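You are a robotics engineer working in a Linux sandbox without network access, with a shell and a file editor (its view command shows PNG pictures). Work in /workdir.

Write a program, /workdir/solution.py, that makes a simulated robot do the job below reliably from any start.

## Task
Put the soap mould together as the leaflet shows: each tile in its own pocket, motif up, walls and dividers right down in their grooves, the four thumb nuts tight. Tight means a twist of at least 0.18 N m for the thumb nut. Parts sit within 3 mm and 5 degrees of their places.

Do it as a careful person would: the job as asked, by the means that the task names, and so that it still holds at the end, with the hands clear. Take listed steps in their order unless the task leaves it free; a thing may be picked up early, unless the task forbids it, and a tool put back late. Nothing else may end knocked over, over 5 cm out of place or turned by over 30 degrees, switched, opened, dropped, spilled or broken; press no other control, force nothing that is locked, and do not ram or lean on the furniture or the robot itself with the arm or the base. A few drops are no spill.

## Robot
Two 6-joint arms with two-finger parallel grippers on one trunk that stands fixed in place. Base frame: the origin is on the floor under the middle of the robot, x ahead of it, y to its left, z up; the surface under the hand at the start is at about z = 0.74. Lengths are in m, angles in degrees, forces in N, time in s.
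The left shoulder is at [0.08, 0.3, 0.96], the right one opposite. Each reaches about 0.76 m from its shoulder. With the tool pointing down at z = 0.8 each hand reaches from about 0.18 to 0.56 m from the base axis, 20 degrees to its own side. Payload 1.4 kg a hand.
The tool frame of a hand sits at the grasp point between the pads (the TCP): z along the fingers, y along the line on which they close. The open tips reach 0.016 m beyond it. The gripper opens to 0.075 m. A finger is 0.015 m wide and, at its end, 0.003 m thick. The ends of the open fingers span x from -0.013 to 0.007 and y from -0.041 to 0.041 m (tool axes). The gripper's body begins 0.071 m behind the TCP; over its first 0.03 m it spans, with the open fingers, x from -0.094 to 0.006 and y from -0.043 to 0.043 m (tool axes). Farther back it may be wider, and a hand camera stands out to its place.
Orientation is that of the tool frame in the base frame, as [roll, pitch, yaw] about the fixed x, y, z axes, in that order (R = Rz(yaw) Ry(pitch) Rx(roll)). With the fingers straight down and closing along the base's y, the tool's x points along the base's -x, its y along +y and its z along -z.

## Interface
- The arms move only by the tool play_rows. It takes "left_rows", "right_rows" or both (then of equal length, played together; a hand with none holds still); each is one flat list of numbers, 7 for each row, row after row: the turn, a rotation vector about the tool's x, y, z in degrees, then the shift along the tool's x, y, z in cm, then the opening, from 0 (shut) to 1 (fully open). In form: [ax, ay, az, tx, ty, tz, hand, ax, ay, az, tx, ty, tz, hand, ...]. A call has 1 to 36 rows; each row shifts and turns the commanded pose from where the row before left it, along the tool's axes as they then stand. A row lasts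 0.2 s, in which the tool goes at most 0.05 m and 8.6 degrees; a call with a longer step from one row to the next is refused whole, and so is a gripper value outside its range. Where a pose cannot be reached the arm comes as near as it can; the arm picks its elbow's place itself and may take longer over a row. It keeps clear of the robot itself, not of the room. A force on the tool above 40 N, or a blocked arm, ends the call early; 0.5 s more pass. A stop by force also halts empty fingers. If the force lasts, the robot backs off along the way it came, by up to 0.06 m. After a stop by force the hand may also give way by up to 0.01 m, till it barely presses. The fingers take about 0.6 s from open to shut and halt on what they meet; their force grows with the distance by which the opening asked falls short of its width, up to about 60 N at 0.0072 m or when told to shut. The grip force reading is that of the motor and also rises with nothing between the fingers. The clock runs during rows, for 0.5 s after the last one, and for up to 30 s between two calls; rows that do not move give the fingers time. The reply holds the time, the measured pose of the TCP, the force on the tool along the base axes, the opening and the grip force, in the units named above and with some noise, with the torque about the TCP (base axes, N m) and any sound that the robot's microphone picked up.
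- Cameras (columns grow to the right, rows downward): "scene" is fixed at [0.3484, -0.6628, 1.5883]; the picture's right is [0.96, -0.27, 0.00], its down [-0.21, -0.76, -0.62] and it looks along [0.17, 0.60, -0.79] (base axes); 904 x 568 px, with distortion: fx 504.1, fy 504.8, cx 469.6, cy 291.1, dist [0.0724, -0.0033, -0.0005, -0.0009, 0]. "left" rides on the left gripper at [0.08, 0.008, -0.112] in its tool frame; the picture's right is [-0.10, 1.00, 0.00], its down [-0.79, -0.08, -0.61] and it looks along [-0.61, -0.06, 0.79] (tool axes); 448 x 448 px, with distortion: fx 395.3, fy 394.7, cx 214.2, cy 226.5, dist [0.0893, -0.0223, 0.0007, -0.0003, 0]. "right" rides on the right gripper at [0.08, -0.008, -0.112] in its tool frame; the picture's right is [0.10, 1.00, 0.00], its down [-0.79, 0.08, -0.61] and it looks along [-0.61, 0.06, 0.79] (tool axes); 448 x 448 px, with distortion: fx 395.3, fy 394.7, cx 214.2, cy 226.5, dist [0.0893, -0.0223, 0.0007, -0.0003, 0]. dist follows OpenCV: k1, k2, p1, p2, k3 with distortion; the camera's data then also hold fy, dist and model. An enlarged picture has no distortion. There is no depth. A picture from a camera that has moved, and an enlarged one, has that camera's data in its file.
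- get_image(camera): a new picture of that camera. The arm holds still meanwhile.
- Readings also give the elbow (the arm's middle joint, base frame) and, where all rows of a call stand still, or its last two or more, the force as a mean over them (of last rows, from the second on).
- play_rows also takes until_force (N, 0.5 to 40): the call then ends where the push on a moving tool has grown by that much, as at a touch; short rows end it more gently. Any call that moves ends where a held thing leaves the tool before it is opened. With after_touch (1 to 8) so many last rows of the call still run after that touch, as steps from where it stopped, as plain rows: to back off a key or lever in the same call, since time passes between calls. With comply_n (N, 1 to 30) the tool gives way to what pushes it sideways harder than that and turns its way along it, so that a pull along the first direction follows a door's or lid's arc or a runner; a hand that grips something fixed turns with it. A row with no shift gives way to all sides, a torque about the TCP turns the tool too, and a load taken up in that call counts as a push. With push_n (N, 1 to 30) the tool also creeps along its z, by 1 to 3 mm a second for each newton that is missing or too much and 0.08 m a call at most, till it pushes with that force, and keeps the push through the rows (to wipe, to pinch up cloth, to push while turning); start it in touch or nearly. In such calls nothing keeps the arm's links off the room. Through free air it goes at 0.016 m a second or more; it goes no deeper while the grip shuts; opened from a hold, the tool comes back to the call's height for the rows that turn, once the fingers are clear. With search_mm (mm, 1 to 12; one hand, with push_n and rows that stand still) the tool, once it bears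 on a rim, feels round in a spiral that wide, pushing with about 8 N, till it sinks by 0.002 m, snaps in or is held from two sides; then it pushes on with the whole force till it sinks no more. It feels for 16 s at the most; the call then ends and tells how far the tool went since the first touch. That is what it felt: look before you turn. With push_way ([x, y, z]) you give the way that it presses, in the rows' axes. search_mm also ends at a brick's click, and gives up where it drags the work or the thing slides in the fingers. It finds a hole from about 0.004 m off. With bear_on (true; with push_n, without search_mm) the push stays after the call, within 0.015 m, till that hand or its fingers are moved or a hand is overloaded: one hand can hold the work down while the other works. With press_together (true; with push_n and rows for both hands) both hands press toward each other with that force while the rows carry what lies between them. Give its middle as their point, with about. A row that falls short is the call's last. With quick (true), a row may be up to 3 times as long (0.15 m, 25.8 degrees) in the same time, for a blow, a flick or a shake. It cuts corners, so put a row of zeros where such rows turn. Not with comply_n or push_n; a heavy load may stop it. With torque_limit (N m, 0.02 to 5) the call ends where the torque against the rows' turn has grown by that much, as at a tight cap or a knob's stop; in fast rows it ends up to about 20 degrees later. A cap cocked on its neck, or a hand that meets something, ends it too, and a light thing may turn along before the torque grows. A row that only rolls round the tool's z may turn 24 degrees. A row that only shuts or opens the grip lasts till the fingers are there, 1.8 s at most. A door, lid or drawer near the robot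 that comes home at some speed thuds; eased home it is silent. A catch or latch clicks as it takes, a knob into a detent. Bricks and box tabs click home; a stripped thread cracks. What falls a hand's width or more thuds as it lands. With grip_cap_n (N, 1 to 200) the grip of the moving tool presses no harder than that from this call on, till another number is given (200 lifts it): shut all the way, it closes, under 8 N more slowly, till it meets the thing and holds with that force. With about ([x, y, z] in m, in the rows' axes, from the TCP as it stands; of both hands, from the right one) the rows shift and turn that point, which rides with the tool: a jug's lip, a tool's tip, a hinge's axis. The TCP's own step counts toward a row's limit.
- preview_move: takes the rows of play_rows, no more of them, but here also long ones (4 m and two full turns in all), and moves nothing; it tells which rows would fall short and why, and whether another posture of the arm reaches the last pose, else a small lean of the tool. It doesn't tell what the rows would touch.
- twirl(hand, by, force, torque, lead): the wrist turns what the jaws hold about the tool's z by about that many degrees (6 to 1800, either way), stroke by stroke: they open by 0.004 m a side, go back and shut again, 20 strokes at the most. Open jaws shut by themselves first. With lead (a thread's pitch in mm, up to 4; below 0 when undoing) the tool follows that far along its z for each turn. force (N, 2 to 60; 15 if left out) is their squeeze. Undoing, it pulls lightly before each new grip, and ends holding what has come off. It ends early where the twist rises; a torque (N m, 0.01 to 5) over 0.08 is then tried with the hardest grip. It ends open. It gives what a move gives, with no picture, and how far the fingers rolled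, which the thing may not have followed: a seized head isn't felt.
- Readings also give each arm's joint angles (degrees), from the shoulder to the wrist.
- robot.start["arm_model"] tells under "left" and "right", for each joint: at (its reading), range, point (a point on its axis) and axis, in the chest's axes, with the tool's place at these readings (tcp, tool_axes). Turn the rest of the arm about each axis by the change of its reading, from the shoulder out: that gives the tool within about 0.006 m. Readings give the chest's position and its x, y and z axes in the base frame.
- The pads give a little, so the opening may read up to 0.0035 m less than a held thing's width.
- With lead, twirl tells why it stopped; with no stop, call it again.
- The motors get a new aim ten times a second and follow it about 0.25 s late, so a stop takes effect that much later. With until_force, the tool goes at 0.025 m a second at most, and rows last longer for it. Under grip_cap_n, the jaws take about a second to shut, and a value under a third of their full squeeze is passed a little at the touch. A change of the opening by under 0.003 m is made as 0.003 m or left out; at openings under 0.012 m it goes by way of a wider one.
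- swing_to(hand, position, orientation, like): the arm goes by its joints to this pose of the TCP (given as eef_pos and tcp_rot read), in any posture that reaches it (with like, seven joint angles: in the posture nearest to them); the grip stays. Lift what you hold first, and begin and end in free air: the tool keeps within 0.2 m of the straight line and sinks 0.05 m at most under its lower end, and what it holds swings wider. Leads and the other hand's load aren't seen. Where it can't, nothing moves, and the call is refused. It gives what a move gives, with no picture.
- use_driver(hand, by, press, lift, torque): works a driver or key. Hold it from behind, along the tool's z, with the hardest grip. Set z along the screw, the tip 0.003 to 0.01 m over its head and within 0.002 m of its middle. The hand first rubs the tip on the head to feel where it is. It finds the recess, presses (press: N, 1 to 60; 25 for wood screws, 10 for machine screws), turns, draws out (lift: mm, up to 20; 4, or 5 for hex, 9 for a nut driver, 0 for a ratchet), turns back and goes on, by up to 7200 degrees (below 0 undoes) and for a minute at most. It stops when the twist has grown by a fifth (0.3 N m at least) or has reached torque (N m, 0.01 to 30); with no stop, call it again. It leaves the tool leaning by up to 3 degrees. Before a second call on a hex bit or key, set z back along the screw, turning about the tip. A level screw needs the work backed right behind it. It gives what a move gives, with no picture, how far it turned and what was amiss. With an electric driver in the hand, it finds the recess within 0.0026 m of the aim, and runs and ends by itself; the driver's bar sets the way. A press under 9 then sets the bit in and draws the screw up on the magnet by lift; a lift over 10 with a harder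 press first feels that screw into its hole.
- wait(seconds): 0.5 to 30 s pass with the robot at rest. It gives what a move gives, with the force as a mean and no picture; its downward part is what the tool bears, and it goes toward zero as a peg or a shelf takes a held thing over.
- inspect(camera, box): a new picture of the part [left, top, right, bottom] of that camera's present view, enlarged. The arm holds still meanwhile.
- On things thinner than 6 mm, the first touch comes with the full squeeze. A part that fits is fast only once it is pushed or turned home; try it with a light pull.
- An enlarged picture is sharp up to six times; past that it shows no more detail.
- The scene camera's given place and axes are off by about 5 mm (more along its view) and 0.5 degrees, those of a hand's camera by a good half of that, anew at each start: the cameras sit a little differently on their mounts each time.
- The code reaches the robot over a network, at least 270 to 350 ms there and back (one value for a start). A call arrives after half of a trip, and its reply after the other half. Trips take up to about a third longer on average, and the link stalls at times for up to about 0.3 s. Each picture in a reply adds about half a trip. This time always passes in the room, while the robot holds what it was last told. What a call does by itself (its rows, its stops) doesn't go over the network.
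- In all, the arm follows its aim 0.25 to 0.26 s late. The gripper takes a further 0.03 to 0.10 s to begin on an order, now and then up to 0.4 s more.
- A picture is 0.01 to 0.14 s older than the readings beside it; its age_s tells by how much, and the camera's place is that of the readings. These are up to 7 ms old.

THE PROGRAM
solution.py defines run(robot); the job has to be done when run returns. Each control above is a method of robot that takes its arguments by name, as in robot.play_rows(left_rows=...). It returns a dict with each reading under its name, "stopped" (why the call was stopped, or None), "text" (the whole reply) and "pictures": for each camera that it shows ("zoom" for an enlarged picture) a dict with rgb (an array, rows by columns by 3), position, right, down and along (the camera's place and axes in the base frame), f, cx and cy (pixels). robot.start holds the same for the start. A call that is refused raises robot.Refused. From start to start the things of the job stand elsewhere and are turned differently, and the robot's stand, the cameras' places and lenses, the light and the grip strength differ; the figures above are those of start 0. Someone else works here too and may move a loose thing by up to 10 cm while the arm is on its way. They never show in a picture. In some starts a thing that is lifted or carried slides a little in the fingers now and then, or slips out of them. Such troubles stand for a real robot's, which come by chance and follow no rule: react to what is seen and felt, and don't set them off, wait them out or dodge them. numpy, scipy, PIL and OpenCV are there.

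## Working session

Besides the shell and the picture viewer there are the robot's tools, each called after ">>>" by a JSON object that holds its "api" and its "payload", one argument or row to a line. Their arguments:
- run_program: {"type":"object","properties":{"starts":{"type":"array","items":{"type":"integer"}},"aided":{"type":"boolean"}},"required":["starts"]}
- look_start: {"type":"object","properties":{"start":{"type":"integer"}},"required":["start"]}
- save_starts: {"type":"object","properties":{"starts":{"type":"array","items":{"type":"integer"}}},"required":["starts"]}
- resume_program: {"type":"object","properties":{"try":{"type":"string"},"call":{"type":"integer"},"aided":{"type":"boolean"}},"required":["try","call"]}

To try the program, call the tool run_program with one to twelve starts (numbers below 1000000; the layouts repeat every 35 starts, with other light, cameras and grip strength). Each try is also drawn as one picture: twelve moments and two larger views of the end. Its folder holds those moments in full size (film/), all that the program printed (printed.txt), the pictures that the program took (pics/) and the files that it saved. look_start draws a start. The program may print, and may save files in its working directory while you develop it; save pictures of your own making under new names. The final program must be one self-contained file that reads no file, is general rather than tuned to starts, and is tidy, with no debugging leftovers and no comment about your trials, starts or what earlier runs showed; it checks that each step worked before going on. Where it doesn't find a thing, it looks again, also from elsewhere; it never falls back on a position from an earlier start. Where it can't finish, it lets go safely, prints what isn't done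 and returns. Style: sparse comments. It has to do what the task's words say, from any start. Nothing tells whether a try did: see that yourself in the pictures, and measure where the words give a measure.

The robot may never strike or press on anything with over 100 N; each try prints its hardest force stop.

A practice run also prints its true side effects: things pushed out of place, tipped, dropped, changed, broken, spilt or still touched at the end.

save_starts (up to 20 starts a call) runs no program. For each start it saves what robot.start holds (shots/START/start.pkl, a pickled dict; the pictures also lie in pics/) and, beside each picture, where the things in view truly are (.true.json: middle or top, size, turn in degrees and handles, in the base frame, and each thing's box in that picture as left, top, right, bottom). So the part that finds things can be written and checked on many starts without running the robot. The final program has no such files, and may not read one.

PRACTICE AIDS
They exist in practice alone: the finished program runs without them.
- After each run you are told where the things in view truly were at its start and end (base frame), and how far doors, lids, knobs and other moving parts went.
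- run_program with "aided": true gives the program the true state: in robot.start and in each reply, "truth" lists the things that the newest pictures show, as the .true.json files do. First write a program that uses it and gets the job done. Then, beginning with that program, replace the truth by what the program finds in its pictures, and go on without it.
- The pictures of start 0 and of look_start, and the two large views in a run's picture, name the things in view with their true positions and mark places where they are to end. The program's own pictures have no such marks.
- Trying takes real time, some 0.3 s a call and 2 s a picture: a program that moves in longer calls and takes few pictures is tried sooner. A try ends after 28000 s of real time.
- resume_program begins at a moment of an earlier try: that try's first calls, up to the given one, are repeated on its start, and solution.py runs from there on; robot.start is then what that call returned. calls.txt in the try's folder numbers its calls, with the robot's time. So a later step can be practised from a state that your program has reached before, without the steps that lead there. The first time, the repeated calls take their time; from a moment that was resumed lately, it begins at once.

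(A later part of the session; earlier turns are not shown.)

```bash
cd /workdir && cat src/30_arm.py src/50_find.py
```

```text
# ---------------------------------------------------------------- the arms

LIMITS = np.array([(-148, 173), (-88, 118), (2, 175), (-88, 88), (2, 178), (-118, 118)]) * DEG
STRAIGHTEST, ELBOW_PLAY = 26 * DEG, 8.5 * DEG
SLACK = np.array([0.7, 0.6, 0.8, 1.2, 1.6, 1.5]) * DEG
WIDEST = 0.075


class Trouble(Exception):
    """A step did not work."""


def camera_pose(picture):
    return pose(np.c_[picture['right'], picture['down'], picture['along']], picture['position'])


def hand_things(T, opening):
    return [Thing('hand', T)] + [Thing('finger', T @ np.diag([1, side, 1, 1]) @ shift(y=opening / 2)) for side in (1, -1)]


class Arm:
    """The readings' kinematics, and a calibrated copy of them that tells where the tool truly is."""

    def __init__(self, name):
        self.name, self.side = name, 1 if name == 'left' else -1
        s = self.side
        self.foot = np.array([0.06, 0.3 * s, 0.96])
        self.pivots = self.foot + [(0, 0, 0), (0.02, 0, 0), (0.02, 0, 0.264), (-0.04, 0, 0.509), (-0.04, 0, 0.583),
                                   (-0.04, 0, 0.583), (0.004, -0.1663 * s, 0.583)]
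        self.axes = np.array([(0, 0, -s), (0, 1, 0), (0, 1, 0), (0, 1, 0), (-s, 0, 0), (0, 1, 0)], float)
        self.home = pose(np.array([(1, 0, 0), (0, 0, -s), (0, s, 0)]), self.pivots[6])
        self.screws = np.zeros((6, 4, 4))
        for screw, axis, pivot in zip(self.screws, self.axes, self.pivots):
            screw[:3, :3], screw[:3, 3] = np.cross(np.eye(3), axis), np.cross(pivot, axis)
        along = unit(np.array([-0.6092, -0.0596 * s, 0.7908]))
        right = unit(np.cross(along, UP))
        self.tool = Node(np.eye(4))
        self.camera = Node(pose(np.c_[right, np.cross(along, right), along], (0.08, 0.0078 * s, -0.112)), self.tool)
        self.q = self.read = self.aim = self.aimed = self.opening = self.held = self.width = None
        self.asked, self.tries = WIDEST, 0
        self.forget()

    def forget(self):
        self.sightings, self.flaws, self.doubt, self.fix = [], np.zeros(48), np.eye(48), np.eye(4)
        self.links = self.flawed_links(self.flaws)

    def flawed_links(self, flaws):
        """Each link is a little out of shape, and each joint reads off."""
        twists = flaws[:42].reshape(7, 6) * np.vstack([spread(10, 0.4), [spread(0.8, 0.15)] * 5, spread(1.5, 0.3)])
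        twists[:6, 3:] += self.axes * (flaws[42:] * (0.7, 0.7, 1, 3, 2, 2) * DEG)[:, None]
        twists[:2, 4] += np.array([-0.7, 0.8]) * DEG
        return [shift(*p) @ from_twist(x) @ shift(*-p) for p, x in zip(self.pivots, twists)]

    def forward(self, q, links=None):
        q = np.asarray(q)[..., None, None]
        T = np.eye(4)
        for i, screw in enumerate(self.screws):
            if links:
                T = T @ links[i]
            T = T @ (np.eye(4) + np.sin(q[..., i, :, :]) * screw + (1 - np.cos(q[..., i, :, :])) * screw @ screw)
        return (T @ links[6] if links else T) @ self.home

    def limbs(self, q):
        T, parts = np.eye(4), []
        for kind, screw, angle in zip((None, 'upper arm', 'forearm', 'wrist'), self.screws, self.true_posture(q, self.links)):
            T = T @ (np.eye(4) + np.sin(angle) * screw + (1 - np.cos(angle)) * screw @ screw)
            parts += [Thing(kind, T @ shift(*self.foot))] if kind else []
        return parts

    def body(self):
        return self.limbs(self.q) + hand_things(self.tool.T, self.opening)

    def backward(self, T):
        x, z = T[..., :3, 0], T[..., :3, 2]
        wrist = T[..., :3, 3] - 0.1663 * z - 0.044 * x - self.foot
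        out = unit(wrist * (1, 1, 0))
        dot = lambda a, b: (a * b).sum(-1)
        pitch = np.arctan2(dot(z, out), z[..., 2]) % (2 * np.pi)
        level = out * np.cos(pitch)[..., None] - UP * np.sin(pitch)[..., None]
        r, h = dot(wrist, out) - 0.02 - 0.074 * np.sin(pitch), wrist[..., 2] - 0.074 * np.cos(pitch)
        upper, fore = 0.264, np.hypot(0.06, 0.245)
        bend = np.arccos(np.clip((r * r + h * h - upper ** 2 - fore ** 2) / (2 * upper * fore), -1, 1))
        q2 = np.arctan2(r, h) - np.arctan2(fore * np.sin(bend), upper + fore * np.cos(bend))
        q3 = bend + np.arctan2(0.06, 0.245)
        return np.stack([-self.side * np.arctan2(out[..., 1], out[..., 0]), q2, q3, pitch - q2 - q3,
                         np.arccos(np.clip(-self.side * dot(z, np.cross(UP, out)), -1, 1)),
                         -self.side * np.arctan2(dot(np.cross(level, x), z), dot(level, x))], -1)

    def true_posture(self, q, links):
        """The wrist sags, and the elbow is never farther from its reading than its play."""
        sagged, pitch = np.array(q), np.sum(q[..., 1:4], -1)
        sagged[..., 3] += 0.8 * DEG * np.sin(pitch)
        sagged[..., 4] -= 0.5 * DEG * np.cos(pitch) * np.cos(q[..., 4])
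        true = self.backward(self.forward(sagged, links))
        excess = np.clip(true[..., 2], q[..., 2] - ELBOW_PLAY, q[..., 2] + ELBOW_PLAY) - true[..., 2]
        return true + excess[..., None] * (0, -0.49, 1, -0.51, 0, 0)

    def truly(self, q):
        return self.fix @ self.forward(self.true_posture(q, self.links))

    def solve(self, T):
        """The joint readings at which the tool truly has this pose (or these poses)."""
        q = true = self.backward(inverse(self.fix) @ np.asarray(T))
        for _ in range(5):
            q = q + wrap(true - self.true_posture(q, self.links))
        q[..., 2] = np.where(true[..., 2] < STRAIGHTEST - ELBOW_PLAY, 0, q[..., 2])
        return q

    def ease(self, q):
        """How far the posture is from the nearest joint limit and from the stretched arm."""
        return np.minimum(np.minimum(q - LIMITS[:, 0], LIMITS[:, 1] - q).min(-1) - 2 * DEG, q[..., 2] - STRAIGHTEST)

    def take(self, read):
        self.read = read
        self.tool.T = self.truly(self.q) @ inverse(self.forward(self.q)) @ read

    def keep_fix(self):
        """Keeps what a fit has made of the tool's pose as a correction for the moves nearby."""
        fitted = self.tool.T
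        self.fix = np.eye(4)
        self.take(self.read)
        self.fix, self.tool.T = fitted @ inverse(self.tool.T), fitted

    def linearise(self, q):
        """The camera's pose, and how it changes with the flaws."""
        C = self.forward(self.true_posture(q, self.links)) @ self.camera.T
        back = inverse(C)
        D = np.array([back @ self.forward(self.true_posture(q, self.flawed_links(self.flaws + step))) @ self.camera.T
                      for step in 1e-3 * np.eye(48)])
        return C, np.moveaxis(np.concatenate([D[..., :3, 3], D[..., (2, 0, 1), (1, 2, 0)]], -1), 0, -1) / 1e-3

    def camera_doubt(self, q):
        J = self.linearise(q)[1]
        return J @ self.doubt @ np.swapaxes(J, -1, -2) + np.diag(spread(0.8, 0.15) ** 2)

    def learn(self, camera, covariance):
        """Takes the camera's fitted pose as a sighting, and fits the flaws to all sightings."""
        seen = camera @ inverse(self.read @ self.camera.T) @ self.forward(self.q) @ self.camera.T
        self.sightings.append((self.q, seen, inverse(np.linalg.cholesky(covariance + np.diag(spread(0.6, 0.12) ** 2)))))
        qs, seen, whiten = map(np.array, zip(*self.sightings))
        for _ in range(2):
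            C, J = self.linearise(qs)
            r = np.einsum('nij,nj->ni', whiten, [to_twist(D) for D in inverse(C) @ seen])
            w = 1 / np.sqrt(1 + (r * r).mean(1) / 9) if _ else np.ones(len(r))
            J, r = (w[:, None, None] * whiten @ J).reshape(-1, 48), (w[:, None] * r).ravel()
            self.doubt = inverse(J.T @ J + np.eye(48))
            self.flaws = self.flaws + self.doubt @ (J.T @ r - self.flaws)
            self.links = self.flawed_links(self.flaws)
        self.take(self.read)


class Rig:
    """Talks to the robot."""

    def __init__(self, robot):
        self.robot = robot
        self.left, self.right = self.arms = Arm('left'), Arm('right')
        self.scene = Node(camera_pose(robot.start['pictures']['scene']))
        self.update(robot.start)

    def other(self, arm):
        return self.arms[arm is self.left]

    def update(self, reply):
        self.reply = reply
        for arm in self.arms:
            roll, pitch, yaw = np.array(reply[arm.name + '_tcp_rot']) * DEG
            arm.q = np.delete(reply[arm.name + '_joint angles'], 2) * DEG
            arm.take(pose(turn((0, 0, yaw)) @ turn((0, pitch, 0)) @ turn((roll, 0, 0)), reply[arm.name + '_eef_pos']))
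            arm.opening = reply[arm.name + '_opening']
            arm.aim = arm.read
        return reply

    def play(self, paths, **options):
        """Plays paths of poses, given as the readings would have them, and tells why they were stopped, if so."""
        paths = {arm: line(arm.aim, path[0], 0.04, 8 * DEG) + list(path[1:]) for arm, path in paths.items()}
        count = max(map(len, paths.values()))
        for first in range(0, count, 36):
            rows, aims = {}, {}
            for arm, path in paths.items():
                poses = [arm.aim] + [path[min(i, len(path) - 1)] for i in range(first, min(first + 36, count))]
                steps = np.array([to_twist(inverse(a) @ b) for a, b in zip(poses, poses[1:])])
                table = np.c_[steps[:, 3:] / DEG, steps[:, :3] * 100, np.full(len(steps), arm.asked / WIDEST)]
                rows[arm.name + '_rows'], aims[arm] = np.round(table, 5).ravel().tolist(), poses[-1]
            stopped = self.update(self.robot.play_rows(**rows, **options))['stopped']
            if 'meet the other arm' in self.reply['text']:
                raise Trouble("the arms are in each other's way")
            for arm, aim in aims.items():
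                arm.aimed = arm.read if stopped else aim
            for arm in self.arms:
                if arm.held and arm.opening < 0.6 * arm.width:
                    raise Trouble(f'the {arm.held.name} slipped out of the fingers')
            if stopped:
                return stopped
            for arm in aims if first + 36 < count else ():
                arm.aim = arm.aimed

    def rows_through(self, arm, postures, step=0.04):
        """Poses for a way through these postures, straight in the joints' space."""
        path, last = [], arm.q
        for q in postures:
            fine = arm.forward(np.linspace(last, q, 9))
            lengths = [max(np.array(gap(a, b)) / (step, 7.5 * DEG)) for a, b in zip(fine, fine[1:])]
            path += list(arm.forward(np.linspace(last, q, int(8 * max(lengths)) + 2)[1:]))
            last = q
        return path

    def rows_along(self, arm, poses, step):
        """Poses for a way that is truly straight between these poses."""
        path = [arm.tool.T]
        for T in poses:
            path += line(path[-1], T, step)
        return self.reachable(arm, path[1:])

    def reachable(self, arm, poses):
        """True poses as the readings would have them."""
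        postures = arm.solve(poses)
        if arm.ease(postures).min() < -6 * DEG:
            raise Trouble(f'the {arm.name} arm cannot reach there')
        return list(arm.forward(postures))

    def follow(self, paths, **options):
        stopped = self.play(paths, **options)
        if stopped:
            raise Trouble(stopped)

    def move(self, arm, *poses, step=0.02, **options):
        self.follow({arm: self.rows_along(arm, poses, step)}, **options)

    def settle(self, arm, T, within=0.7 * MM, lever=0.05, tries=3):
        """Corrects the tool's pose till it is that near, for points as far from it as the lever."""
        for _ in range(tries):
            offset, angle = gap(arm.tool.T, T)
            if np.hypot(offset, angle * lever) < within:
                break
            self.move(arm, T)

    def way_in(self, arm, T):
        """Poses that lead up and come down to this one from the same side in every joint, so that friction and play act alike."""
        q, above = arm.solve([T, raised(T, 0.01)])
        way = (above - q) * (0, 1, 1, 1, 0, 0)
        way = np.where(way < 0, -1, 1) * np.clip(abs(way), SLACK, 4 * DEG)
        clear = [raised(arm.aim, T[2, 3] - arm.tool.T[2, 3] + 0.004)] * int(arm.tool.T[2, 3] < T[2, 3])
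        return clear + line(clear[0] if clear else arm.aim, arm.forward(q + way), 0.02) + list(arm.forward(q + np.outer((1, 0.5, 0), way)))

    def trim(self, arm, share, touching):
        """Lets the next move make up for only a share of the last one's error and, after a touch, hardly press any harder."""
        arm.aim = between(arm.aimed, arm.read, share)
        arm.aim[2, 3] = min(arm.read[2, 3], arm.aimed[2, 3] + (0.001 if touching else np.inf))

    def grip(self, widths, **options):
        for arm, width in widths.items():
            arm.asked = float(np.clip(width, 0, WIDEST))
        self.play({arm: [arm.read] * (3 if arm.asked == 0 else 1) for arm in widths}, **options)

    def picture(self, camera, box=None):
        if box is None:
            return self.robot.get_image(camera=camera)['pictures'][camera]
        return self.robot.inspect(camera=camera, box=[int(round(b)) for b in box])['pictures']['zoom']

    def look(self, arm, box=None):
        return View(self.picture(arm.name, box), arm.camera, self.other(arm).body()).mask_gripper(arm.opening)


# ---------------------------------------------------------------- finding things anywhere on the table

# Logarithms of red and of blue over green.
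WOOD, DARK_WOOD, WHITE = [(0.11, -0.22)], [(0.32, -0.3)], [(0, -0.02)]
COLOURS = {'base': WOOD, 'long wall': WOOD, 'end wall': WOOD, 'long divider': WHITE, 'cross divider': WHITE,
           'bar': DARK_WOOD, 'rack': DARK_WOOD, 'nut': [(0.24, -0.76)], 'stripe': [(0.75, 0)],
           'tile': [(0.21, 0.07), (0.2, 0.39), (-0.34, 0.25), (-0.74, 0.02), (0.03, -0.45), (0.37, -0.53)]}
HUES = {'pink': -15, 'orange': 29, 'yellow': 56, 'teal': 179, 'blue': 208, 'purple': 265}


def likeness(rgb, kind):
    """How well pixels match the colour of a kind of thing, paler or deeper as the light may make it."""
    tone, palest, match = np.log(rgb + np.float32(8)), np.interp(rgb.max(-1), (200, 255), (0.75, 0.45)), 0
    chroma = tone[..., ::2] - tone[..., 1:2]
    for wanted in np.array(COLOURS[kind], np.float32):
        depth = np.clip(chroma @ wanted / (wanted @ wanted), palest, 1.5)
        miss = ((chroma - depth[..., None] * wanted) ** 2).sum(-1) / (0.2 if kind == 'nut' else 0.1) ** 2
        match = np.maximum(match, 1 / (1 + miss) ** 2)
    return np.where(rgb.min(-1) > 225, np.maximum(match, 0.4), match) * (rgb.max(-1) > 35)


def straight_edges(view):
    finder = cv2.createLineSegmentDetector(cv2.LSD_REFINE_STD)
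    found = [finder.detect(cv2.sqrt(view.rgb[..., c] * np.float32(255)).astype(np.uint8))[0] for c in (0, 1)]
    ends = np.vstack([np.zeros((0, 1, 4))] + [f for f in found if f is not None]).reshape(-1, 2, 2)
    return ends[view.inside(ends.mean(1)) & (np.linalg.norm(ends[:, 0] - ends[:, 1], axis=1) > 12)]


class Rest:
    """A way in which a part can lie, by the turn that takes it there and its height over the table."""

    def __init__(self, kind, angles=(0, 0, 0), height=0.0):
        R, size = turn(np.array(angles) * DEG), SHAPES[kind].size
        self.size = abs(R) @ size
        self.top = TABLE + height + self.size[2]
        self.T = pose(R, (0, 0, self.top - self.size[2] / 2) - R[:, 2] * size[2] / 2)
        a, b = self.size[:2]
        if kind == 'nut':
            self.outline = np.array([(a / 2 * np.cos(k), b / 2 * np.sin(k)) for k in np.arange(21) * np.pi / 10])
        else:
            ring = rectangle(a, b)
            self.outline = np.vstack([np.linspace(p, q, int(np.hypot(*np.subtract(p, q)) ** 0.5 * 30) + 2)[:-1]
                                      for p, q in zip(ring, ring[1:] + ring[:1])] + ring[:1])
        self.face = self.outline[::2] * (0.94 if kind == 'base' else 0.65)

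    def guesses(self, view, kind):
        """Places (x, y, yaw) that would explain something in the picture."""
        if kind == 'nut':
            _, _, stats, middles = cv2.connectedComponentsWithStats((likeness(cv2.blur(view.rgb, (3, 3)), kind) > 0.3) * view.free)
            spots = view.on_plane(middles[1:][stats[1:, 4] > 20], self.top - 0.002)
            return (np.c_[spots, 0 * spots[:, 0]][:, None] + grid((-0.004, 0.004), (-0.004, 0.004), (0, 0), step=0.002)).reshape(-1, 3)
        if view.lines is None:
            view.lines = straight_edges(view)
        ends = view.on_plane(view.lines.reshape(-1, 2), self.top).reshape(-1, 2, 2)
        ends = np.vstack([ends, ends[:, ::-1]])
        length, along = np.linalg.norm(ends[:, 1] - ends[:, 0], axis=1), unit(ends[:, 1] - ends[:, 0])
        rows = []
        for (a, b), extra in ((self.size[:2], 0), (self.size[1::-1], np.pi / 2)):
            k = (length > 0.2 * a) & (length < a + 0.008) & (a > 0.03)
            for side in (1, -1):
                middle = ends[k, 0] + along[k] * a / 2 + side * along[k, ::-1] * (-1, 1) * b / 2
                rows.append(np.c_[middle, np.arctan2(along[k, 1], along[k, 0]) + extra])
        return np.vstack(rows)

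    def rate(self, view, places, kind):
        """How much of the top's outline and colour the picture shows at each place, and the share of it that is in view."""
        def pixels(points):
            z = places[:, :1] + 1j * places[:, 1:2] + np.exp(1j * places[:, 2:]) * (points @ (1, 1j))
            uv = view.project(np.stack([z.real, z.imag, 0 * z.real + self.top], -1))
            return uv, np.moveaxis(np.clip(np.round(uv), 0, view.size - 1).astype(int), -1, 0)
        uv, (u, v) = pixels(self.outline)
        seen, way = view.inside(uv[:, :-1]), np.diff(uv, axis=1)
        layer = np.round(np.arctan2(way[..., 0], -way[..., 1]) / np.pi * DIRECTIONS).astype(int) % DIRECTIONS
        edge = (view.edge_maps(2.0)[layer, v[:, :-1] + 1, u[:, :-1] + 1] * seen).mean(1) / 50
        uv, (u, v) = pixels(self.face)
        seen_face = view.inside(uv)
        colour = (likeness(view.rgb[v, u], kind) * seen_face).sum(1) / np.maximum(seen_face.sum(1), 1)
        return edge * colour, seen.mean(1)


def candidates(views, kind, rests, count):
    """The likeliest poses of a thing."""
    found = []
    for rest in rests:
        places = [np.zeros((0, 3))]
        for view in views:
            guesses = rest.guesses(view, kind)
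            guesses = guesses[(guesses[:, 0] > 0.17) & (np.hypot(guesses[:, 0] - 0.06, abs(guesses[:, 1]) - 0.3) < 0.88)]
            if len(guesses):
                value, share = rest.rate(view, guesses, kind)
                places.append(guesses[np.argsort(-value / (share + 0.3))[:60]])
        places = np.vstack(places)
        if len(places):
            value, share = np.sum([rest.rate(view, places, kind) for view in views], 0)
            found += zip(value / (share + 0.7), places, [rest] * len(places))
    best = []
    for value, place, rest in sorted(found, key=lambda f: -f[0]):
        if value < 0.08 or len(best) == count:
            break
        if not any(rest is r and np.hypot(*(place - p)[:2]) < 0.008 and abs(wrap(place[2] - p[2], np.pi)) < 0.1 for p, r in best):
            best.append((place, rest))
    return [flat(*place[:2], 0, place[2]) @ rest.T for place, rest in best]


def sliding(thing, mm, degrees):
    """A prior for a thing that may have slid and turned; one that lies on others may also have tilted."""
    loose = 0.0 if grounded(thing) else 0.6
    s = spread((mm, mm, loose * mm), (loose * degrees, loose * degrees, degrees))
    return (np.kron(np.eye(2), thing.world[:3, :3].T) * s)[:, s > 0]


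def grounded(thing):
    F = stance(thing)[0]
    return abs(F[2, 3] - TABLE) < 0.003 and F[2, 2] > 0.997


def overlap(a, b):
    middle = a.shape.hull[0].mean(1)
    inner = middle + (PART_POINTS[a.kind][:, :3] - middle) * np.maximum(1 - 0.008 / a.shape.size, 0)
    return gap(a.world, b.world)[0] < 0.3 and box_distance(apply(inverse(b.world) @ a.world, inner), b.shape.boxes).min() < 0.001


def possible(thing, others):
    """Whether a thing could lie like that: on the table or on another, but neither in it nor right over its like."""
    if any(overlap(thing, t) or t.kind == thing.kind and abs(planar(t.world)[0] - planar(thing.world)[0]) < 0.015 for t in others):
        return False
    return grounded(thing) or clearance(raised(thing.world, -0.005), PART_POINTS[thing.kind], others, table=False) < 0


def surface(thing):
    """A ring of points on whichever face is uppermost."""
    W, size, k = thing.world, thing.shape.size, np.arange(24) * np.pi / 12
    axis = abs(W[2, :3]).argmax()
    ring = np.roll(np.c_[np.full(24, 0.5 * np.sign(W[2, axis])), 0.35 * np.cos(k), 0.35 * np.sin(k)], axis, 1)
    return apply(W, ring * size + UP * size[2] / 2) + UP * 0.0005


def showing(view, points, things):
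    uv = view.project(points)
    return uv[view.inside(uv) & in_sight(view.camera.world[:3, 3], points, [*things, *view.screens])]


def colours_at(views, points, things):
    pixels = [view.rgb[tuple(np.round(showing(view, points, things)).astype(int).T[::-1])] for view in views]
    return np.vstack([np.zeros((0, 3))] + pixels)


def shade(views, points, kind, things=()):
    """How well the points match a kind's colour where the views show them."""
    return np.r_[0, likeness(colours_at(views, points, things), kind)].mean()


def tint(views, tile, things):
    """A complex number whose angle is the tile's hue. The sides count too, since glare may wash out the top."""
    size = tile.shape.size
    faces = [grid(*[(side * (size[a] / 2 + 0.0005),) * 2 if a == axis else (-0.3 * size[a], 0.3 * size[a]) for a in range(3)], step=0.007)
             for axis in range(3) for side in (1, -1)]
    rgb = colours_at(views, apply(tile.world, np.vstack(faces) + UP * size[2] / 2), [tile, *things])
    return (rgb @ np.exp(2j * np.pi / 3 * np.arange(3)) * np.where(rgb.max(1) < 245, 1, 0.1)).sum()


def best_views(views, thing, count=4):
    points = surface(thing)
    worth = [len(showing(v, points, [])) * v.f[0] / np.linalg.norm(v.camera.world[:3, 3] - points.mean(0)) for v in views]
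    return [views[i] for i in np.argsort(worth)[::-1][:count] if worth[i] > 0]


def examine(views, thing, prior, others, riders=(), closely=True):
    """Fits a thing to the views that show it best, each of which may be a little off, and tells how well they bear it out."""
    views = best_views(views, thing)
    cameras = {view.camera: view.doubt for view in views}
    fit = Fit(views, [thing, *riders], {thing: prior, **cameras}, others, spacing=4)
    fit.search([thing, *cameras] if len(views) == 1 else [thing], count=800)
    for camera in cameras if closely else ():
        fit.search([camera], count=300)
    support, points = fit.refine((4.0, 3.0, 2.0, 1.5)).support()
    for camera in cameras:
        camera.T = fit.start[camera]
    return support * points / (points + 3)


def shift_along(views, thing, others):
    """Moves a long part along itself to where its ends and notches match best."""
    start, steps, scores = thing.T, np.arange(-5, 5)[:, None], {}
    for middle in np.arange(-100, 101, 10) if thing.shape.size[0] > 0.15 > thing.shape.size[1] else ():
        thing.T = start @ shift(middle * MM)
        edges = [Edges(view, [thing], others, 4) for view in views]
        values = sum(e.locate({thing: np.eye(6, 1) * MM}).score(steps, 2.0) for e in edges if len(e.owner)) + 0 * steps[:, 0]
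        scores.update(zip(middle + steps[:, 0], values))
    best = max(scores, key=lambda d: scores[d] * (1.05 if abs(d) < 5 else 1), default=0)
    thing.T = start @ shift(best * MM * (abs(best) >= 5))
    return abs(best) >= 5


def flipped(thing, axis):
    return thing.T @ about(UP * thing.shape.size[2] / 2, np.eye(3)[axis] * np.pi)


def orient(views, thing, prior, others, axis, riders=()):
    """Like examine, but also tries the thing the other way round."""
    options = []
    for T in (thing.T, flipped(thing, axis)):
        thing.T = T
        value = examine(views, thing, prior, others, riders)
        stripe = apply(thing.world, grid((-0.04, 0.04), (-0.098, -0.096), (0.0201, 0.0201), step=0.004))
        options.append((value + (shade(views, stripe, 'stripe', others) if thing.kind == 'base' else 0), value, thing.T))
    _, value, thing.T = max(options, key=lambda option: option[0])
    return value


def find_base(views, base, riders, known):
    """Moves the base to its likeliest place, and tells how well the views bear that out."""
    options = []
    for T in candidates(views, 'base', [Rest('base')], 6):
        base.T = T
        options.append((examine(views, base, on_table(3, 2), known, riders, False), base.T))
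    value, base.T = max(options, key=lambda option: option[0], default=(0, base.T))
    return orient(views, base, on_table(1.5, 1), known, 2, riders) if value > 0.4 else 0


def find_rack(views, rack, dividers, known):
    """Finds the rack by the dividers that stand in it, and tells whether it did."""
    options = []
    for T in candidates(views, 'cross divider', [Rest(d.kind, height=0.006) for d in dividers[:2]], 6):
        for y in RACK_SLOTS:
            rack.T = T @ shift(y=-y, z=-0.006)
            if not any(overlap(rack, t) for t in known):
                options.append((examine(views, rack, on_table((6, 2), 1.5), known, dividers, False), rack.T))
    value, rack.T = max(options, key=lambda option: option[0], default=(0, rack.T))
    options = []
    for order in np.array([np.roll([d.T for d in dividers], k, 0) for k in range(3)]):
        for divider, T in zip(dividers, order):
            divider.T = T
        options.append((examine(views, rack, on_table((6, 2), 1), known, dividers), rack.T, order))
    value, rack.T, order = max(options, key=lambda option: option[0])
    for divider, T in zip(dividers, order):
        divider.T = T
    return value > 0.66


def find_at(views, part, T, known):
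    """Moves a part to about this pose if the views show it there, and tells whether they do."""
    trial = Thing(part.kind, T)
    value = examine(views, trial, spread((1, 1, 3), 0.7), known)
    found = bool(value > 0.66 and shade(best_views(views, trial), surface(trial), part.kind, known) > 0.25 and possible(trial, known))
    part.T = trial.T if found else part.T
    return found


def detect(views, wanted, known, fallen=False):
    """Moves the wanted things to where the views show them, and gives those that they do show."""
    found, before = [], {t: t.T for t in wanted}
    for kind in dict.fromkeys(t.kind for t in wanted):
        group, options, rests = [t for t in wanted if t.kind == kind], [], [Rest(kind)]
        if fallen and kind != 'rack':
            rests += [Rest(kind, angles, height) for angles in ((0, 0, 0), (90, 0, 0)) for height in (0, 0.012, 0.025)][1:]
        for T in candidates(views, kind, rests, len(group) * (8 if fallen else 3) + 3):
            trial = Thing(kind, T)
            if not any(overlap(trial, t) for t in known + found):
                value = examine(views, trial, sliding(trial, 3 + fallen, 2 + fallen), known + found, closely=False)
                if shade(best_views(views, trial), surface(trial), kind, known + found) > 0.25:
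                    options.append((value + 0.05 * grounded(trial), trial))
        for value, trial in sorted(options, key=lambda option: -option[0]):
            if value > 0.5 and group and possible(trial, known + found):
                found.append(min(group, key=lambda t: gap(t.T, trial.T)[0]))
                group.remove(found[-1])
                found[-1].T = trial.T
    for thing in list(found):
        others, prior = [t for t in known + found if t is not thing], sliding(thing, 1.5, 1)
        shift_along(best_views(views, thing), thing, others)
        axis = 2 if 'wall' in thing.kind else 0 if fallen and ('divider' in thing.kind or thing.kind == 'nut') else None
        value = examine(views, thing, prior, others) if axis is None else orient(views, thing, prior, others, axis)
        if value < (0.56 if thing.kind == 'nut' else 0.66) or not possible(thing, others):
            found.remove(thing)
            thing.T = before[thing]
        elif 'wall' in thing.kind and not upright(thing) and thing.T[:3, 0] @ before[thing][:3, 0] < 0:
            thing.T = flipped(thing, 1)
    return found
```

```bash
cd /workdir && cat src/20_vision.py; sed -n 1,186p src/10_shapes.py; grep -n "^def \|^class " src/00_geometry.py
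```

```text
# ---------------------------------------------------------------- fitting shapes to pictures

# Sections of a finger: height, back and front along the tool's x, and thickness, in mm.
FINGER = np.array([(15.5, -5, 6.5, 2.4), (8, -12, 6.5, 3.8), (0, -20, 6.5, 5.3), (-13, -33, 6.5, 8), (-22, -44, 6.5, 12),
                   (-37, -66, 6.5, 19), (-47, -96, 6.5, 26), (-60, -96, 6.5, 28)]) * MM
DIRECTIONS = 12


def corners(box):
    return np.array(list(itertools.product(*box)))


class View:
    """A picture, the frame of the camera that took it, and what hides the scene in it."""

    def __init__(self, picture, camera, screens=(), doubt=spread(1.3, 0.22)):
        self.rgb, self.camera, self.screens = picture['rgb'], camera, [DECK, *screens]
        self.f = np.array([picture['f'], picture.get('fy', picture['f'])])
        self.centre = np.array([picture['cx'], picture['cy']])
        self.dist = picture.get('dist')
        self.size = np.array(self.rgb.shape[1::-1])
        self.free = np.ones(self.rgb.shape[:2], np.uint8)
        tone = cv2.GaussianBlur(100 * np.log(self.rgb + np.float32(60)), (0, 0), 0.8)
        self.slopes = [cv2.Sobel(tone, cv2.CV_32F, *d, scale=16).astype(np.int16) for d in ((1, 0), (0, 1))]
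        self.lines, self.doubt = None, doubt

    def frozen(self):
        self.camera = Node(self.camera.world)
        return self

    def pixels(self, X):
        x = X[..., :2] / np.maximum(X[..., 2:], 1e-3)
        if self.dist is not None:
            k1, k2, p1, p2 = self.dist[:4]
            r = np.minimum((x * x).sum(-1, keepdims=True), 2.0)
            x = x * (1 + k1 * r + k2 * r * r + 2 * x @ np.array([[p2], [p1]])) + r * (p2, p1)
        return x * self.f + self.centre

    def project(self, points):
        return self.pixels(apply(inverse(self.camera.world), points))

    def on_plane(self, uv, height):
        x = (uv - self.centre) / self.f
        for _ in range(4):
            x = x + (uv - self.pixels(np.c_[x, np.ones(len(x))])) / self.f
        C = self.camera.world
        rays = np.c_[x, np.ones(len(x))] @ C[:3, :3].T
        return C[:2, 3] + rays[:, :2] * (height - C[2, 3]) / np.minimum(rays[:, 2:], -1e-3)

    def inside(self, uv, border=3):
        within = ((uv > border) & (uv < self.size - 1 - border)).all(-1)
        i = np.clip(np.round(uv), 0, self.size - 1).astype(int)
        return within & (self.free[i[..., 1], i[..., 0]] > 0)

    def mask_gripper(self, opening, margin=1.2 * MM):
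        hulls = [corners([(-0.096, -0.001), (-0.06, 0.06), (-0.085, -0.059)])]
        for side in (1, -1):
            rings = [[(x, side * (opening / 2 + y), z) for x in (back, front) for y in (0, thick)]
                     for z, back, front, thick in FINGER]
            hulls += [np.array(a + b) for a, b in zip(rings, rings[1:])]
        for hull in hulls:
            uv = self.pixels(apply(inverse(self.camera.T), hull))
            cv2.fillConvexPoly(self.free, cv2.convexHull(np.clip(uv, -9999, 9999).astype(np.int32)), 0)
        size = 2 * int(margin / 0.14 * self.f[0]) + 3
        self.free = cv2.erode(self.free, np.ones((size, size), np.uint8))
        return self

    @functools.lru_cache(maxsize=14)
    def edge_maps(self, blur):
        """How much of an edge there is near each pixel (in hundredths), for each direction, less the local average."""
        gx, gy = (g / np.float32(128) for g in self.slopes)
        xx, yy, xy = (np.einsum('ijk,ijk->ij', a, b) for a, b in ((gx, gx), (gy, gy), (gx, gy)))
        strength = np.sqrt(xx + yy)
        bins = (np.arctan2(2 * xy, xx - yy) * (DIRECTIONS / 2 / np.pi)) % DIRECTIONS
        ridge = np.maximum(strength - cv2.blur(strength, (7, 7)), 0)
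        ridge *= self.free / (ridge + 1.5) * (100 * math.hypot(blur, 0.8))
        maps = np.zeros((DIRECTIONS, *(self.size[::-1] + 2)), np.int16)
        for k in range(DIRECTIONS):
            layer = ridge * np.clip(abs(abs(bins - k) - DIRECTIONS / 2) - (DIRECTIONS / 2 - 1.4), 0, 1)
            maps[k, 1:-1, 1:-1] = cv2.GaussianBlur(layer, (0, 0), blur) - cv2.blur(layer, (25, 25))
        return np.clip(maps, -127, 127).astype(np.int8)


class Edges:
    """The points on some things' edges that a view should show."""

    def __init__(self, view, things, others, spacing):
        self.view = view
        eye, to_camera = view.camera.world[:3, 3], inverse(view.camera.world)
        solids = [(inverse(t.world), t.shape) for t in {*things, *others, *view.screens}]
        rows, owner = [np.zeros((0, 7))], []
        for k, thing in enumerate(things):
            W = thing.world
            local_eye = apply(inverse(W), eye)
            S = thing.shape.samples(local_eye)
            X = apply(to_camera @ W, S[:, :3])
            sight = unit(local_eye - S[:, :3])
            scale = view.f[0] / np.maximum(X[:, 2], 1e-3)
            across = np.cross(S[:, 3:6], sight)
            along = np.linalg.norm(across, axis=1) * scale
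            facing = np.c_[(S[:, 6:9] * sight).sum(1), (S[:, 9:12] * sight).sum(1)]
            keep = (X[:, 2] > 0.03) & (S[:, 16] < S[:, 17] * along / spacing) & (S[:, 15] * along > 1.2)
            keep &= (facing.max(1) > -0.1) & view.inside(view.pixels(X))
            S, facing, scale = S[keep], facing[keep], scale[keep]
            narrow = ((facing > 0) & (facing * S[:, 12:14] * scale[:, None] < 3) & (S[:, 12:14] < 0.09)).any(1)
            probe = apply(W, S[:, :3] + 0.25 * MM * (S[:, 6:9] + S[:, 9:12]))
            seen = probe[:, 2] > TABLE - 0.02
            for to_local, solid in solids:
                local, origin = apply(to_local, probe), apply(to_local, eye)
                near = np.flatnonzero(seen & blocked(origin, local, solid.hull))
                seen[near[blocked(origin, local[near], solid.boxes)]] = False
            weight = S[:, 14] * np.where(narrow, 0.25, 1)
            rows.append(np.c_[S[:, :6], weight][seen])
            owner += [k] * int(seen.sum())
        rows = np.vstack(rows)
        self.things, self.owner = things, np.array(owner, int)
        self.local, self.tangent, self.weight = rows[:, :3], rows[:, 3:6], rows[:, 6]

    def locate(self, priors):
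        """Their pixels, their normals in the picture, and how the pixels move with the free frames."""
        view, C = self.view, self.view.camera.world
        W = np.array([t.world for t in self.things])[self.owner]
        X = np.einsum('nij,nj->ni', W[:, :3, :3], self.local) + W[:, :3, 3]
        Xc = apply(inverse(C), X)
        self.uv = view.pixels(Xc)
        lens = np.zeros((len(X), 2, 3))
        lens[:, 0, 0] = lens[:, 1, 1] = 1
        lens[:, :, 2] = -Xc[:, :2] / Xc[:, 2:]
        lens = (lens * (view.f[0] / Xc[:, 2, None, None])) @ C[:3, :3].T
        t = unit(np.einsum('nij,njk,nk->ni', lens, W[:, :3, :3], self.tangent))
        self.normal = np.c_[-t[:, 1], t[:, 0]]
        blocks = []
        for node, root in priors.items():
            sign = np.array([node in t.chain() for t in self.things])[self.owner] - 1.0 * (node in view.camera.chain())
            N = node.world
            motion = np.concatenate([lens, np.cross((X - N[:3, 3])[:, None], lens)], 2)
            blocks.append(sign[:, None, None] * (motion @ (np.kron(np.eye(2), N[:3, :3]) @ root)))
        self.jacobian = np.concatenate(blocks, 2) if blocks else np.zeros((len(X), 2, 0))
        return self

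    def score(self, steps, blur):
        maps = self.view.edge_maps(blur)
        pick = slice(None, None, 1 + len(self.uv) * len(steps) // 1000000)
        layer = np.round(np.arctan2(self.normal[pick, 1], self.normal[pick, 0]) / np.pi * DIRECTIONS).astype(int)
        J, steps = self.jacobian[pick].astype(np.float32), steps.astype(np.float32)
        u, v = (np.clip(self.uv[pick, i, None].astype(np.float32) + 1.5 + J[:, i] @ steps.T, 0, self.view.size[i] + 1)
                .astype(np.int32) for i in (0, 1))
        return (self.weight[pick] * pick.step / 100).astype(np.float32) @ maps[layer[:, None] % DIRECTIONS, v, u]

    def measure(self, reach):
        """The offset of the picture's edge from each point along its normal, and how clear that edge is."""
        s = np.arange(-reach - 1, reach + 1.1, 0.5)
        grid = (self.uv[:, None] + self.normal[:, None] * s[:, None]).astype(np.float32)
        gx, gy = (cv2.remap(g, grid[..., 0], grid[..., 1], cv2.INTER_CUBIC) / 128 for g in self.view.slopes)
        nx, ny = self.normal.T[:, :, None, None]
        across, along = (np.linalg.norm(g, axis=2) for g in (gx * nx + gy * ny, gy * nx - gx * ny))
        a, b, c = across[:, :-2], across[:, 1:-1], across[:, 2:]
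        clear = np.clip(b - 1.5 * along[:, 1:-1] - 0.5 * across.min(1, keepdims=True), 0, None)
        clear = clear / (clear + 2.5) * ((b >= a) & (b > c))
        i = np.arange(len(b)), (clear * np.exp(-0.5 * (s[1:-1] / reach) ** 2 * 2)).argmax(1)
        self.offset = s[1:-1][i[1]] + 0.25 * np.clip((a[i] - c[i]) / np.minimum(a[i] - 2 * b[i] + c[i], -1e-6), -2, 2)
        self.clear = clear[i] * self.view.inside(self.uv + self.normal * self.offset[:, None], 2)
        return self


class Fit:
    """Moves the frames in priors (frame: spread, or a root of its covariance) so that the things match the views."""

    def __init__(self, views, things, priors, others=(), spacing=5.0):
        self.views, self.things, self.others, self.spacing = views, list(things), list(others), spacing
        self.priors = {n: np.diag(p)[:, p > 0] if p.ndim == 1 else p for n, p in priors.items()}
        ends = np.cumsum([0] + [p.shape[1] for p in self.priors.values()])
        self.slices = {n: slice(a, b) for n, a, b in zip(self.priors, ends, ends[1:])}
        self.start = {n: n.T.copy() for n in self.priors}
        self.x = np.zeros(ends[-1])
        self.covariance = np.eye(len(self.x))
        self.edges = []

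    def put(self, x):
        self.x = x
        for node, root in self.priors.items():
            node.T = self.start[node] @ from_twist(root @ x[self.slices[node]])

    def undo(self):
        self.put(0 * self.x)

    def collect(self, things=None, views=None):
        edges = [Edges(view, things or self.things, self.things + self.others, self.spacing) for view in views or self.views]
        self.edges = [e for e in edges if len(e.owner)]

    def search(self, nodes=None, things=None, count=4000):
        """Tries poses from all over the prior, and closes in on the best of them."""
        nodes = nodes or list(self.priors)
        self.collect(things, [view for view in self.views if {*nodes} & {*view.camera.chain()}] if len(nodes) == 1 else None)
        if not self.edges:
            return self
        free = np.zeros(len(self.x), bool)
        for node in nodes:
            free[self.slices[node]] = True
        J = np.vstack([e.locate(self.priors).jacobian.reshape(-1, len(free)) for e in self.edges])[:, free]
        power, axes = np.linalg.eigh(2 * J.T @ J / len(J))
        reach = np.sqrt(np.maximum(power, 1e-9))
        tries = RNG.normal(size=(count, free.sum())) * 1.2 @ axes.T - self.x[free]
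        tries[0] = 0
        for blur, keep in ((4.0, 60), (4.0, 40), (2.0, 25), (2.0, 15), (1.0, 8), (1.0, 1))[2 * (reach.max() < 5):]:
            steps = np.zeros((len(tries), len(free)))
            steps[:, free] = tries
            value = sum(e.score(steps, blur) for e in self.edges) - 0.5 * ((self.x + steps) ** 2).sum(1)
            best, open_ = [], np.ones(len(tries), bool)
            while open_.any() and len(best) < keep:
                best.append(tries[np.where(open_, value, -np.inf).argmax()])
                open_ &= np.linalg.norm((tries - best[-1]) @ axes * reach, axis=1) > 0.5 * blur
            jitter = RNG.normal(size=(len(best), 1500 // len(best), free.sum())) * np.minimum(0.45 * blur / reach, 0.6)
            jitter[:, 0] = 0
            tries = (np.array(best)[:, None] + jitter @ axes.T).reshape(-1, free.sum())
        x = self.x.copy()
        x[free] += best[0]
        self.put(x)
        return self

    def refine(self, reaches=(3.0, 2.0, 1.5)):
        self.collect()
        for reach in reaches if self.edges else ():
            J = np.vstack([np.einsum('ni,nik->nk', e.locate(self.priors).normal, e.jacobian) for e in self.edges])
            offset = np.concatenate([e.measure(reach).offset for e in self.edges])
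            trust = np.concatenate([e.weight * e.clear for e in self.edges]) / 0.6 ** 2
            step = np.zeros(len(self.x))
            for _ in range(4):
                w = trust / (1 + ((offset - J @ step) / (0.35 * reach)) ** 2) ** 2
                H = J.T @ (J * w[:, None]) + np.eye(len(step))
                step = np.linalg.solve(H, J.T @ (w * offset) - self.x)
            self.covariance = np.linalg.inv(H)
            self.put(self.x + step)
        for e in self.edges:
            e.locate({}).measure(1.5)
        return self

    def support(self, *things):
        """The share of the expected edge points (of these things) that the pictures bear out, and their number."""
        found = total = 0.0
        for e in self.edges:
            w = e.weight * np.array([not things or t in things for t in e.things])[e.owner]
            found += w @ (np.minimum(e.clear / 0.4, 1) * np.exp(-0.5 * (e.offset / 0.8) ** 2))
            total += w.sum()
        return found / max(total, 1e-9), total

    def error(self, node):
        root, s = self.priors[node], self.slices[node]
        return root @ self.covariance[s, s] @ root.T


# ---------------------------------------------------------------- the parts' shapes (given in mm)

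class Shape:
    """Boxes for hiding and collisions, and points along the edges for finding the part in pictures."""

    def __init__(self, size, boxes):
        self.size = np.array(size) * MM
        self.boxes = np.array(boxes, float).reshape(-1, 3, 2) * MM
        self.hull = np.c_[self.boxes[:, :, 0].min(0), self.boxes[:, :, 1].max(0)][None]
        self.points = np.zeros((0, 18))
        self.rods = []

    def add(self, p, tangent, n1, n2, w1, w2, weight, margin, step=0.5):
        rank = (np.arange(len(p)) - len(p) // 2) * 0.618034 % 1
        columns = (p * MM, tangent, n1, n2, w1 * MM, w2 * MM, weight, np.c_[margin] * MM, rank[:, None], step * MM)
        rows = np.hstack([np.broadcast_to(c, (len(p), np.shape(c)[-1] if np.ndim(c) else 1)) for c in columns])
        self.points = np.vstack([self.points, rows])

    def edge(self, a, b, n1, n2, w1, w2, weight=1.0):
        a, b = np.array(a, float), np.array(b, float)
        length = np.linalg.norm(b - a)
        step = 0.5 if length < 60 else 1.0
        s = np.arange(step / 2, length, step)
        self.add(a + s[:, None] * unit(b - a), unit(b - a), n1, n2, w1, w2, weight, np.minimum(s, length - s), step)

    def prism(self, outline, low, high, axes=np.eye(3), hollow=False, lower=0.6):
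        """The outline runs anticlockwise round a solid; a hollow is cut down from a face at height high."""
        outline = np.array(outline, float)[::-1 if hollow else 1]
        sides = np.roll(outline, -1, 0) - outline
        lengths = np.linalg.norm(sides, axis=1)
        normals = unit(np.c_[sides[:, 1], -sides[:, 0], 0 * lengths]) @ axes
        width, up = np.ptp(outline, axis=0).min(), axes[2]
        for i, a in enumerate(outline):
            b = a + sides[i]
            at = lambda c, h: np.r_[c, h] @ axes
            self.edge(at(a, high), at(b, high), up, normals[i], width, high - low)
            self.edge(at(a, low), at(b, low), up if hollow else -up, normals[i], width, high - low, lower)
            if np.cross(normals[i - 1], normals[i]) @ np.cross(axes[0], axes[1]) > 0:
                self.edge(at(a, low), at(a, high), normals[i - 1], normals[i], lengths[i - 1], lengths[i], 0.8)
        return self

    def ring(self, x, y, z, radius, side=0, weight=1.0, face=UP):
        a = np.arange(0, 2 * np.pi, 0.4 / radius)
        out = np.c_[np.cos(a), np.sin(a), 0 * a]
        self.add((x, y, z) + radius * out, np.cross(UP, out), face, out * side if side else face, 99, 99, weight, 99 + a, 0.4)
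        return self

    def rod(self, x, y, radius, low, high):
        self.rods.append(np.array([x, y, radius, low, high]) * MM)
        return self

    def samples(self, eye):
        rows = [self.points]
        for x, y, radius, low, high in self.rods:
            z = np.arange(low, high, 0.5 * MM)
            away = np.array([x, y, 0]) - eye * (1, 1, 0)
            for side in unit(np.cross(UP, away)) * [[1], [-1]]:
                row = np.tile(np.r_[(x, y, 0) + radius * side, UP, side, side, 1, 1, 0.7, 1, 0, 0.5 * MM], (len(z), 1))
                row[:, 2], row[:, 16] = z, np.arange(len(z)) * 0.618034 % 1
                rows.append(row)
        return np.vstack(rows)


def rectangle(width, depth, x=0.0, y=0.0):
    return [(x + i * width / 2, y + j * depth / 2) for i, j in ((-1, -1), (1, -1), (1, 1), (-1, 1))]


def notched(length, low, high, notches):
    """A rectangle's outline with notches (middle, width, depth) in its upper side, and the rectangles that fill it."""
    outline, fill, right = [(-length / 2, low), (length / 2, low), (length / 2, high)], [], length / 2
    for middle, width, depth in sorted(notches, reverse=True):
        a, b = middle + width / 2, middle - width / 2
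        outline += [(a, high), (a, high - depth), (b, high - depth), (b, high)]
        fill += [(a, right, low, high), (b, a, low, high - depth)]
        right = b
    return outline + [(-length / 2, high)], fill + [(-length / 2, right, low, high)]


def block(x, y, z):
    return Shape((x, y, z), [(-x / 2, x / 2, -y / 2, y / 2, 0, z)]).prism(rectangle(x, y), 0, z)


def wall(length, thickness, grooves):
    outline, fill = notched(length, -thickness / 2, thickness / 2, grooves)
    return Shape((length, thickness, 50), [f + (0, 50) for f in fill]).prism(outline, 0, 50)


def divider(length, slots, from_above):
    outline, fill = notched(length, 0 if from_above else -50, 50 if from_above else 0, [(s, 6.4, 25) for s in slots])
    boxes = [(a, b, -2.5, 2.5) + ((c, d) if from_above else (-d, -c)) for a, b, c, d in fill]
    axes = np.array([[1, 0, 0], [0, 0, 1 if from_above else -1], [0, 1, 0]], float)
    return Shape((length, 5, 50), boxes).prism(outline, -2.5, 2.5, axes, lower=1.0)


FEET, PLATE, POCKET_DEPTH, STUD_TOP = 3.6, 20, 5.4, 91
RACK_SLOTS = (-0.04, 0, 0.04)
STUDS = [(x, y) for y in (83.5, -83.5) for x in (-104, 104)]
POCKETS = {'pink': (-57, 38.5), 'yellow': (0, 38.5), 'teal': (57, 38.5),
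           'purple': (-57, -38.5), 'orange': (0, -38.5), 'blue': (57, -38.5)}


def base_shape():
    floor = PLATE - POCKET_DEPTH
    boxes = [(-130, 130, -100, 100, 0, floor)]
    boxes += [(a, b, -100, 100, floor, PLATE) for a, b in ((-130, -82.8), (-31.2, -25.8), (25.8, 31.2), (82.8, 130))]
    boxes += [(-130, 130, a, b, floor, PLATE) for a, b in ((-100, -74.3), (-2.7, 2.7), (74.3, 100))]
    boxes += [(x - 2.5, x + 2.5, y - 2.5, y + 2.5, PLATE, STUD_TOP - 1) for x, y in STUDS]
    shape = Shape((260, 200, PLATE), boxes).prism(rectangle(260, 200), FEET, PLATE, lower=0.6)
    for x, y in POCKETS.values():
        shape.prism(rectangle(51.6, 71.6, x, y), floor, PLATE, hollow=True, lower=0.3)
    for x, y in STUDS:
        shape.rod(x, y, 2.9, PLATE + 2, STUD_TOP - 1.5).ring(x, y, STUD_TOP, 2.0, weight=0.4)
    for a, b in (((-45, -100), (-45, -93.8)), ((-45, -93.8), (45, -93.8)), ((45, -93.8), (45, -100))):
        shape.edge((*a, PLATE), (*b, PLATE), UP, UP, 99, 99)
    return shape


def rack_shape():
    outline, fill = notched(110, 0, 20, [(y / MM, 6.4, 14) for y in RACK_SLOTS])
    axes = np.array([[0, 1, 0], [0, 0, 1], [1, 0, 0]], float)
    return Shape((120, 110, 20), [(-60, 60) + f for f in fill]).prism(outline, -60, 60, axes, lower=1.0)


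def nut_shape():
    discs = [(-r * c, r * c, -r * s, r * s, low, high) for r, low, high in ((12.1, 5.5, 15), (7, 0, 5.5))
             for c, s in ((0.97, 0.24), (0.83, 0.56), (0.56, 0.83), (0.24, 0.97))]
    shape = Shape((24, 24, 15), discs).ring(0, 0, 15, 11.8, side=1).ring(0, 0, 15, 3.25, weight=1.5)
    shape.ring(0, 0, 5.5, 12.1, side=1, weight=0.6, face=-UP).ring(0, 0, 0, 7, side=1, weight=0.5, face=-UP)
    return shape.rod(0, 0, 12.2, 6, 14).rod(0, 0, 7.1, 0.5, 5)


def open_fingers_shape():
    """The outline of the open fingers as a hand's camera sees it, in the tool's frame."""
    outline = np.array([(6.4, 14.6, -29.6), (6.4, 11.4, -21.6), (6.4, 7.8, -13.6), (6.4, 6.2, -5.6), (6.4, 4.8, 2.4),
                        (6.4, 3.4, 10.4), (6.4, 2.7, 14.4), (6.4, 0, 14.4), (0.4, 0, 14.7), (-4.6, 0, 14.5),
                        (-8.6, 0, 10.2), (-13.6, 0, 4.9), (-21.6, 0, -5.6), (-31.6, 0, -21.8)]) + (0, 37.5, 0)
    shape, facing = Shape((0, 0, 0), [0] * 6), np.array([0.6, 0, -0.8])
    for points in (outline, outline * (1, -1, 1)):
            shape.edge(a, b, facing, facing, 99, 99)
    shape.points[:, 15] = 1
    return shape


SHAPES = {
    'fingers': open_fingers_shape(),
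    'base': base_shape(),
    'tile': block(70, 50, 14),
    'long wall': wall(244, 18, [(-89, 13.2, 5), (-28.5, 6.2, 4), (28.5, 6.2, 4), (89, 13.2, 5)])
    .ring(-104, 0, 50, 3.5).ring(104, 0, 50, 3.5),
    'end wall': wall(157, 12, [(0, 6.2, 4)]),
    'long divider': divider(172, (-28.5, 28.5), True),
    'cross divider': divider(155, (0,), False),
    'bar': block(196, 34, 10).ring(-83.5, 0, 10, 4.1).ring(83.5, 0, 10, 4.1),
    'nut': nut_shape(),
    'rack': rack_shape(),
    'deck': Shape((0, 0, 0), [(-200, 176, -465, 465, 50, 126), (-20, 120, 235, 365, 126, 330), (-20, 120, -365, -235, 126, 330)]),
    'upper arm': Shape((0, 0, 0), [(-30, 70, -55, 55, -50, 310)]),
    'forearm': Shape((0, 0, 0), [(-85, 75, -60, 60, 215, 340), (-85, 10, -50, 50, 340, 550)]),
    'wrist': Shape((0, 0, 0), [(-85, 5, -50, 50, 470, 625), (-145, -85, -36, 36, 545, 620)]),
    'hand': Shape((0, 0, 0), [(-86, -2, -42, 42, -210, -100), (-97, 8, -55, 55, -100, -55), (0, 100, -22, 22, -142, -106)]),
    'finger': Shape((0, 0, 0), [(-13, 8, 0, 5, 7, 17), (-23, 8, 0, 7, -3, 7), (-35, 8, 0, 9, -13, -3), (-46, 8, 0, 13, -23, -13),
                                (-67, 8, 0, 20, -37, -23), (-97, 8, 0, 28, -55, -37)]),
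}


class Thing(Node):
    def __init__(self, kind, T, name=None, parent=None):
        super().__init__(T, parent)
        self.kind, self.name, self.shape = kind, name or kind, SHAPES[kind]
        self.tint = self.handled = 0


DECK = Thing('deck', shift(z=TABLE))


def blocked(eye, points, boxes):
    """Which of the sight lines from the eye to the points pass through a box."""
    way = points - eye
    way = np.where(abs(way) < 1e-9, 1e-9, way)
    t = (boxes[None] - eye[None, None, :, None]) / way[:, None, :, None]
    enter = np.minimum(t[..., 0], t[..., 1]).max(2)
    leave = np.maximum(t[..., 0], t[..., 1]).min(2)
    return ((enter < leave) & (enter < 1) & (leave > 0)).any(1)


18:def turn(vector):
22:def rotvec(R):
30:def pose(R=None, p=(0, 0, 0)):
38:def shift(x=0.0, y=0.0, z=0.0):
42:def raised(T, height):
46:def flat(x, y, z, yaw):
53:def apply(T, points):
57:def from_twist(x):
61:def to_twist(T):
65:def about(point, vector):
70:def yaw_of(T):
74:def wrap(angle, period=2 * np.pi):
78:def unit(v):
82:def between(A, B, share):
86:def line(A, B, step, angle=6 * DEG):
92:def downward(yaw, tilt=0.0, p=(0, 0, 0)):
97:def gap(A, B):
102:def spread(xyz, degrees):
107:def on_table(xy, degrees):
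111:class Node:
```

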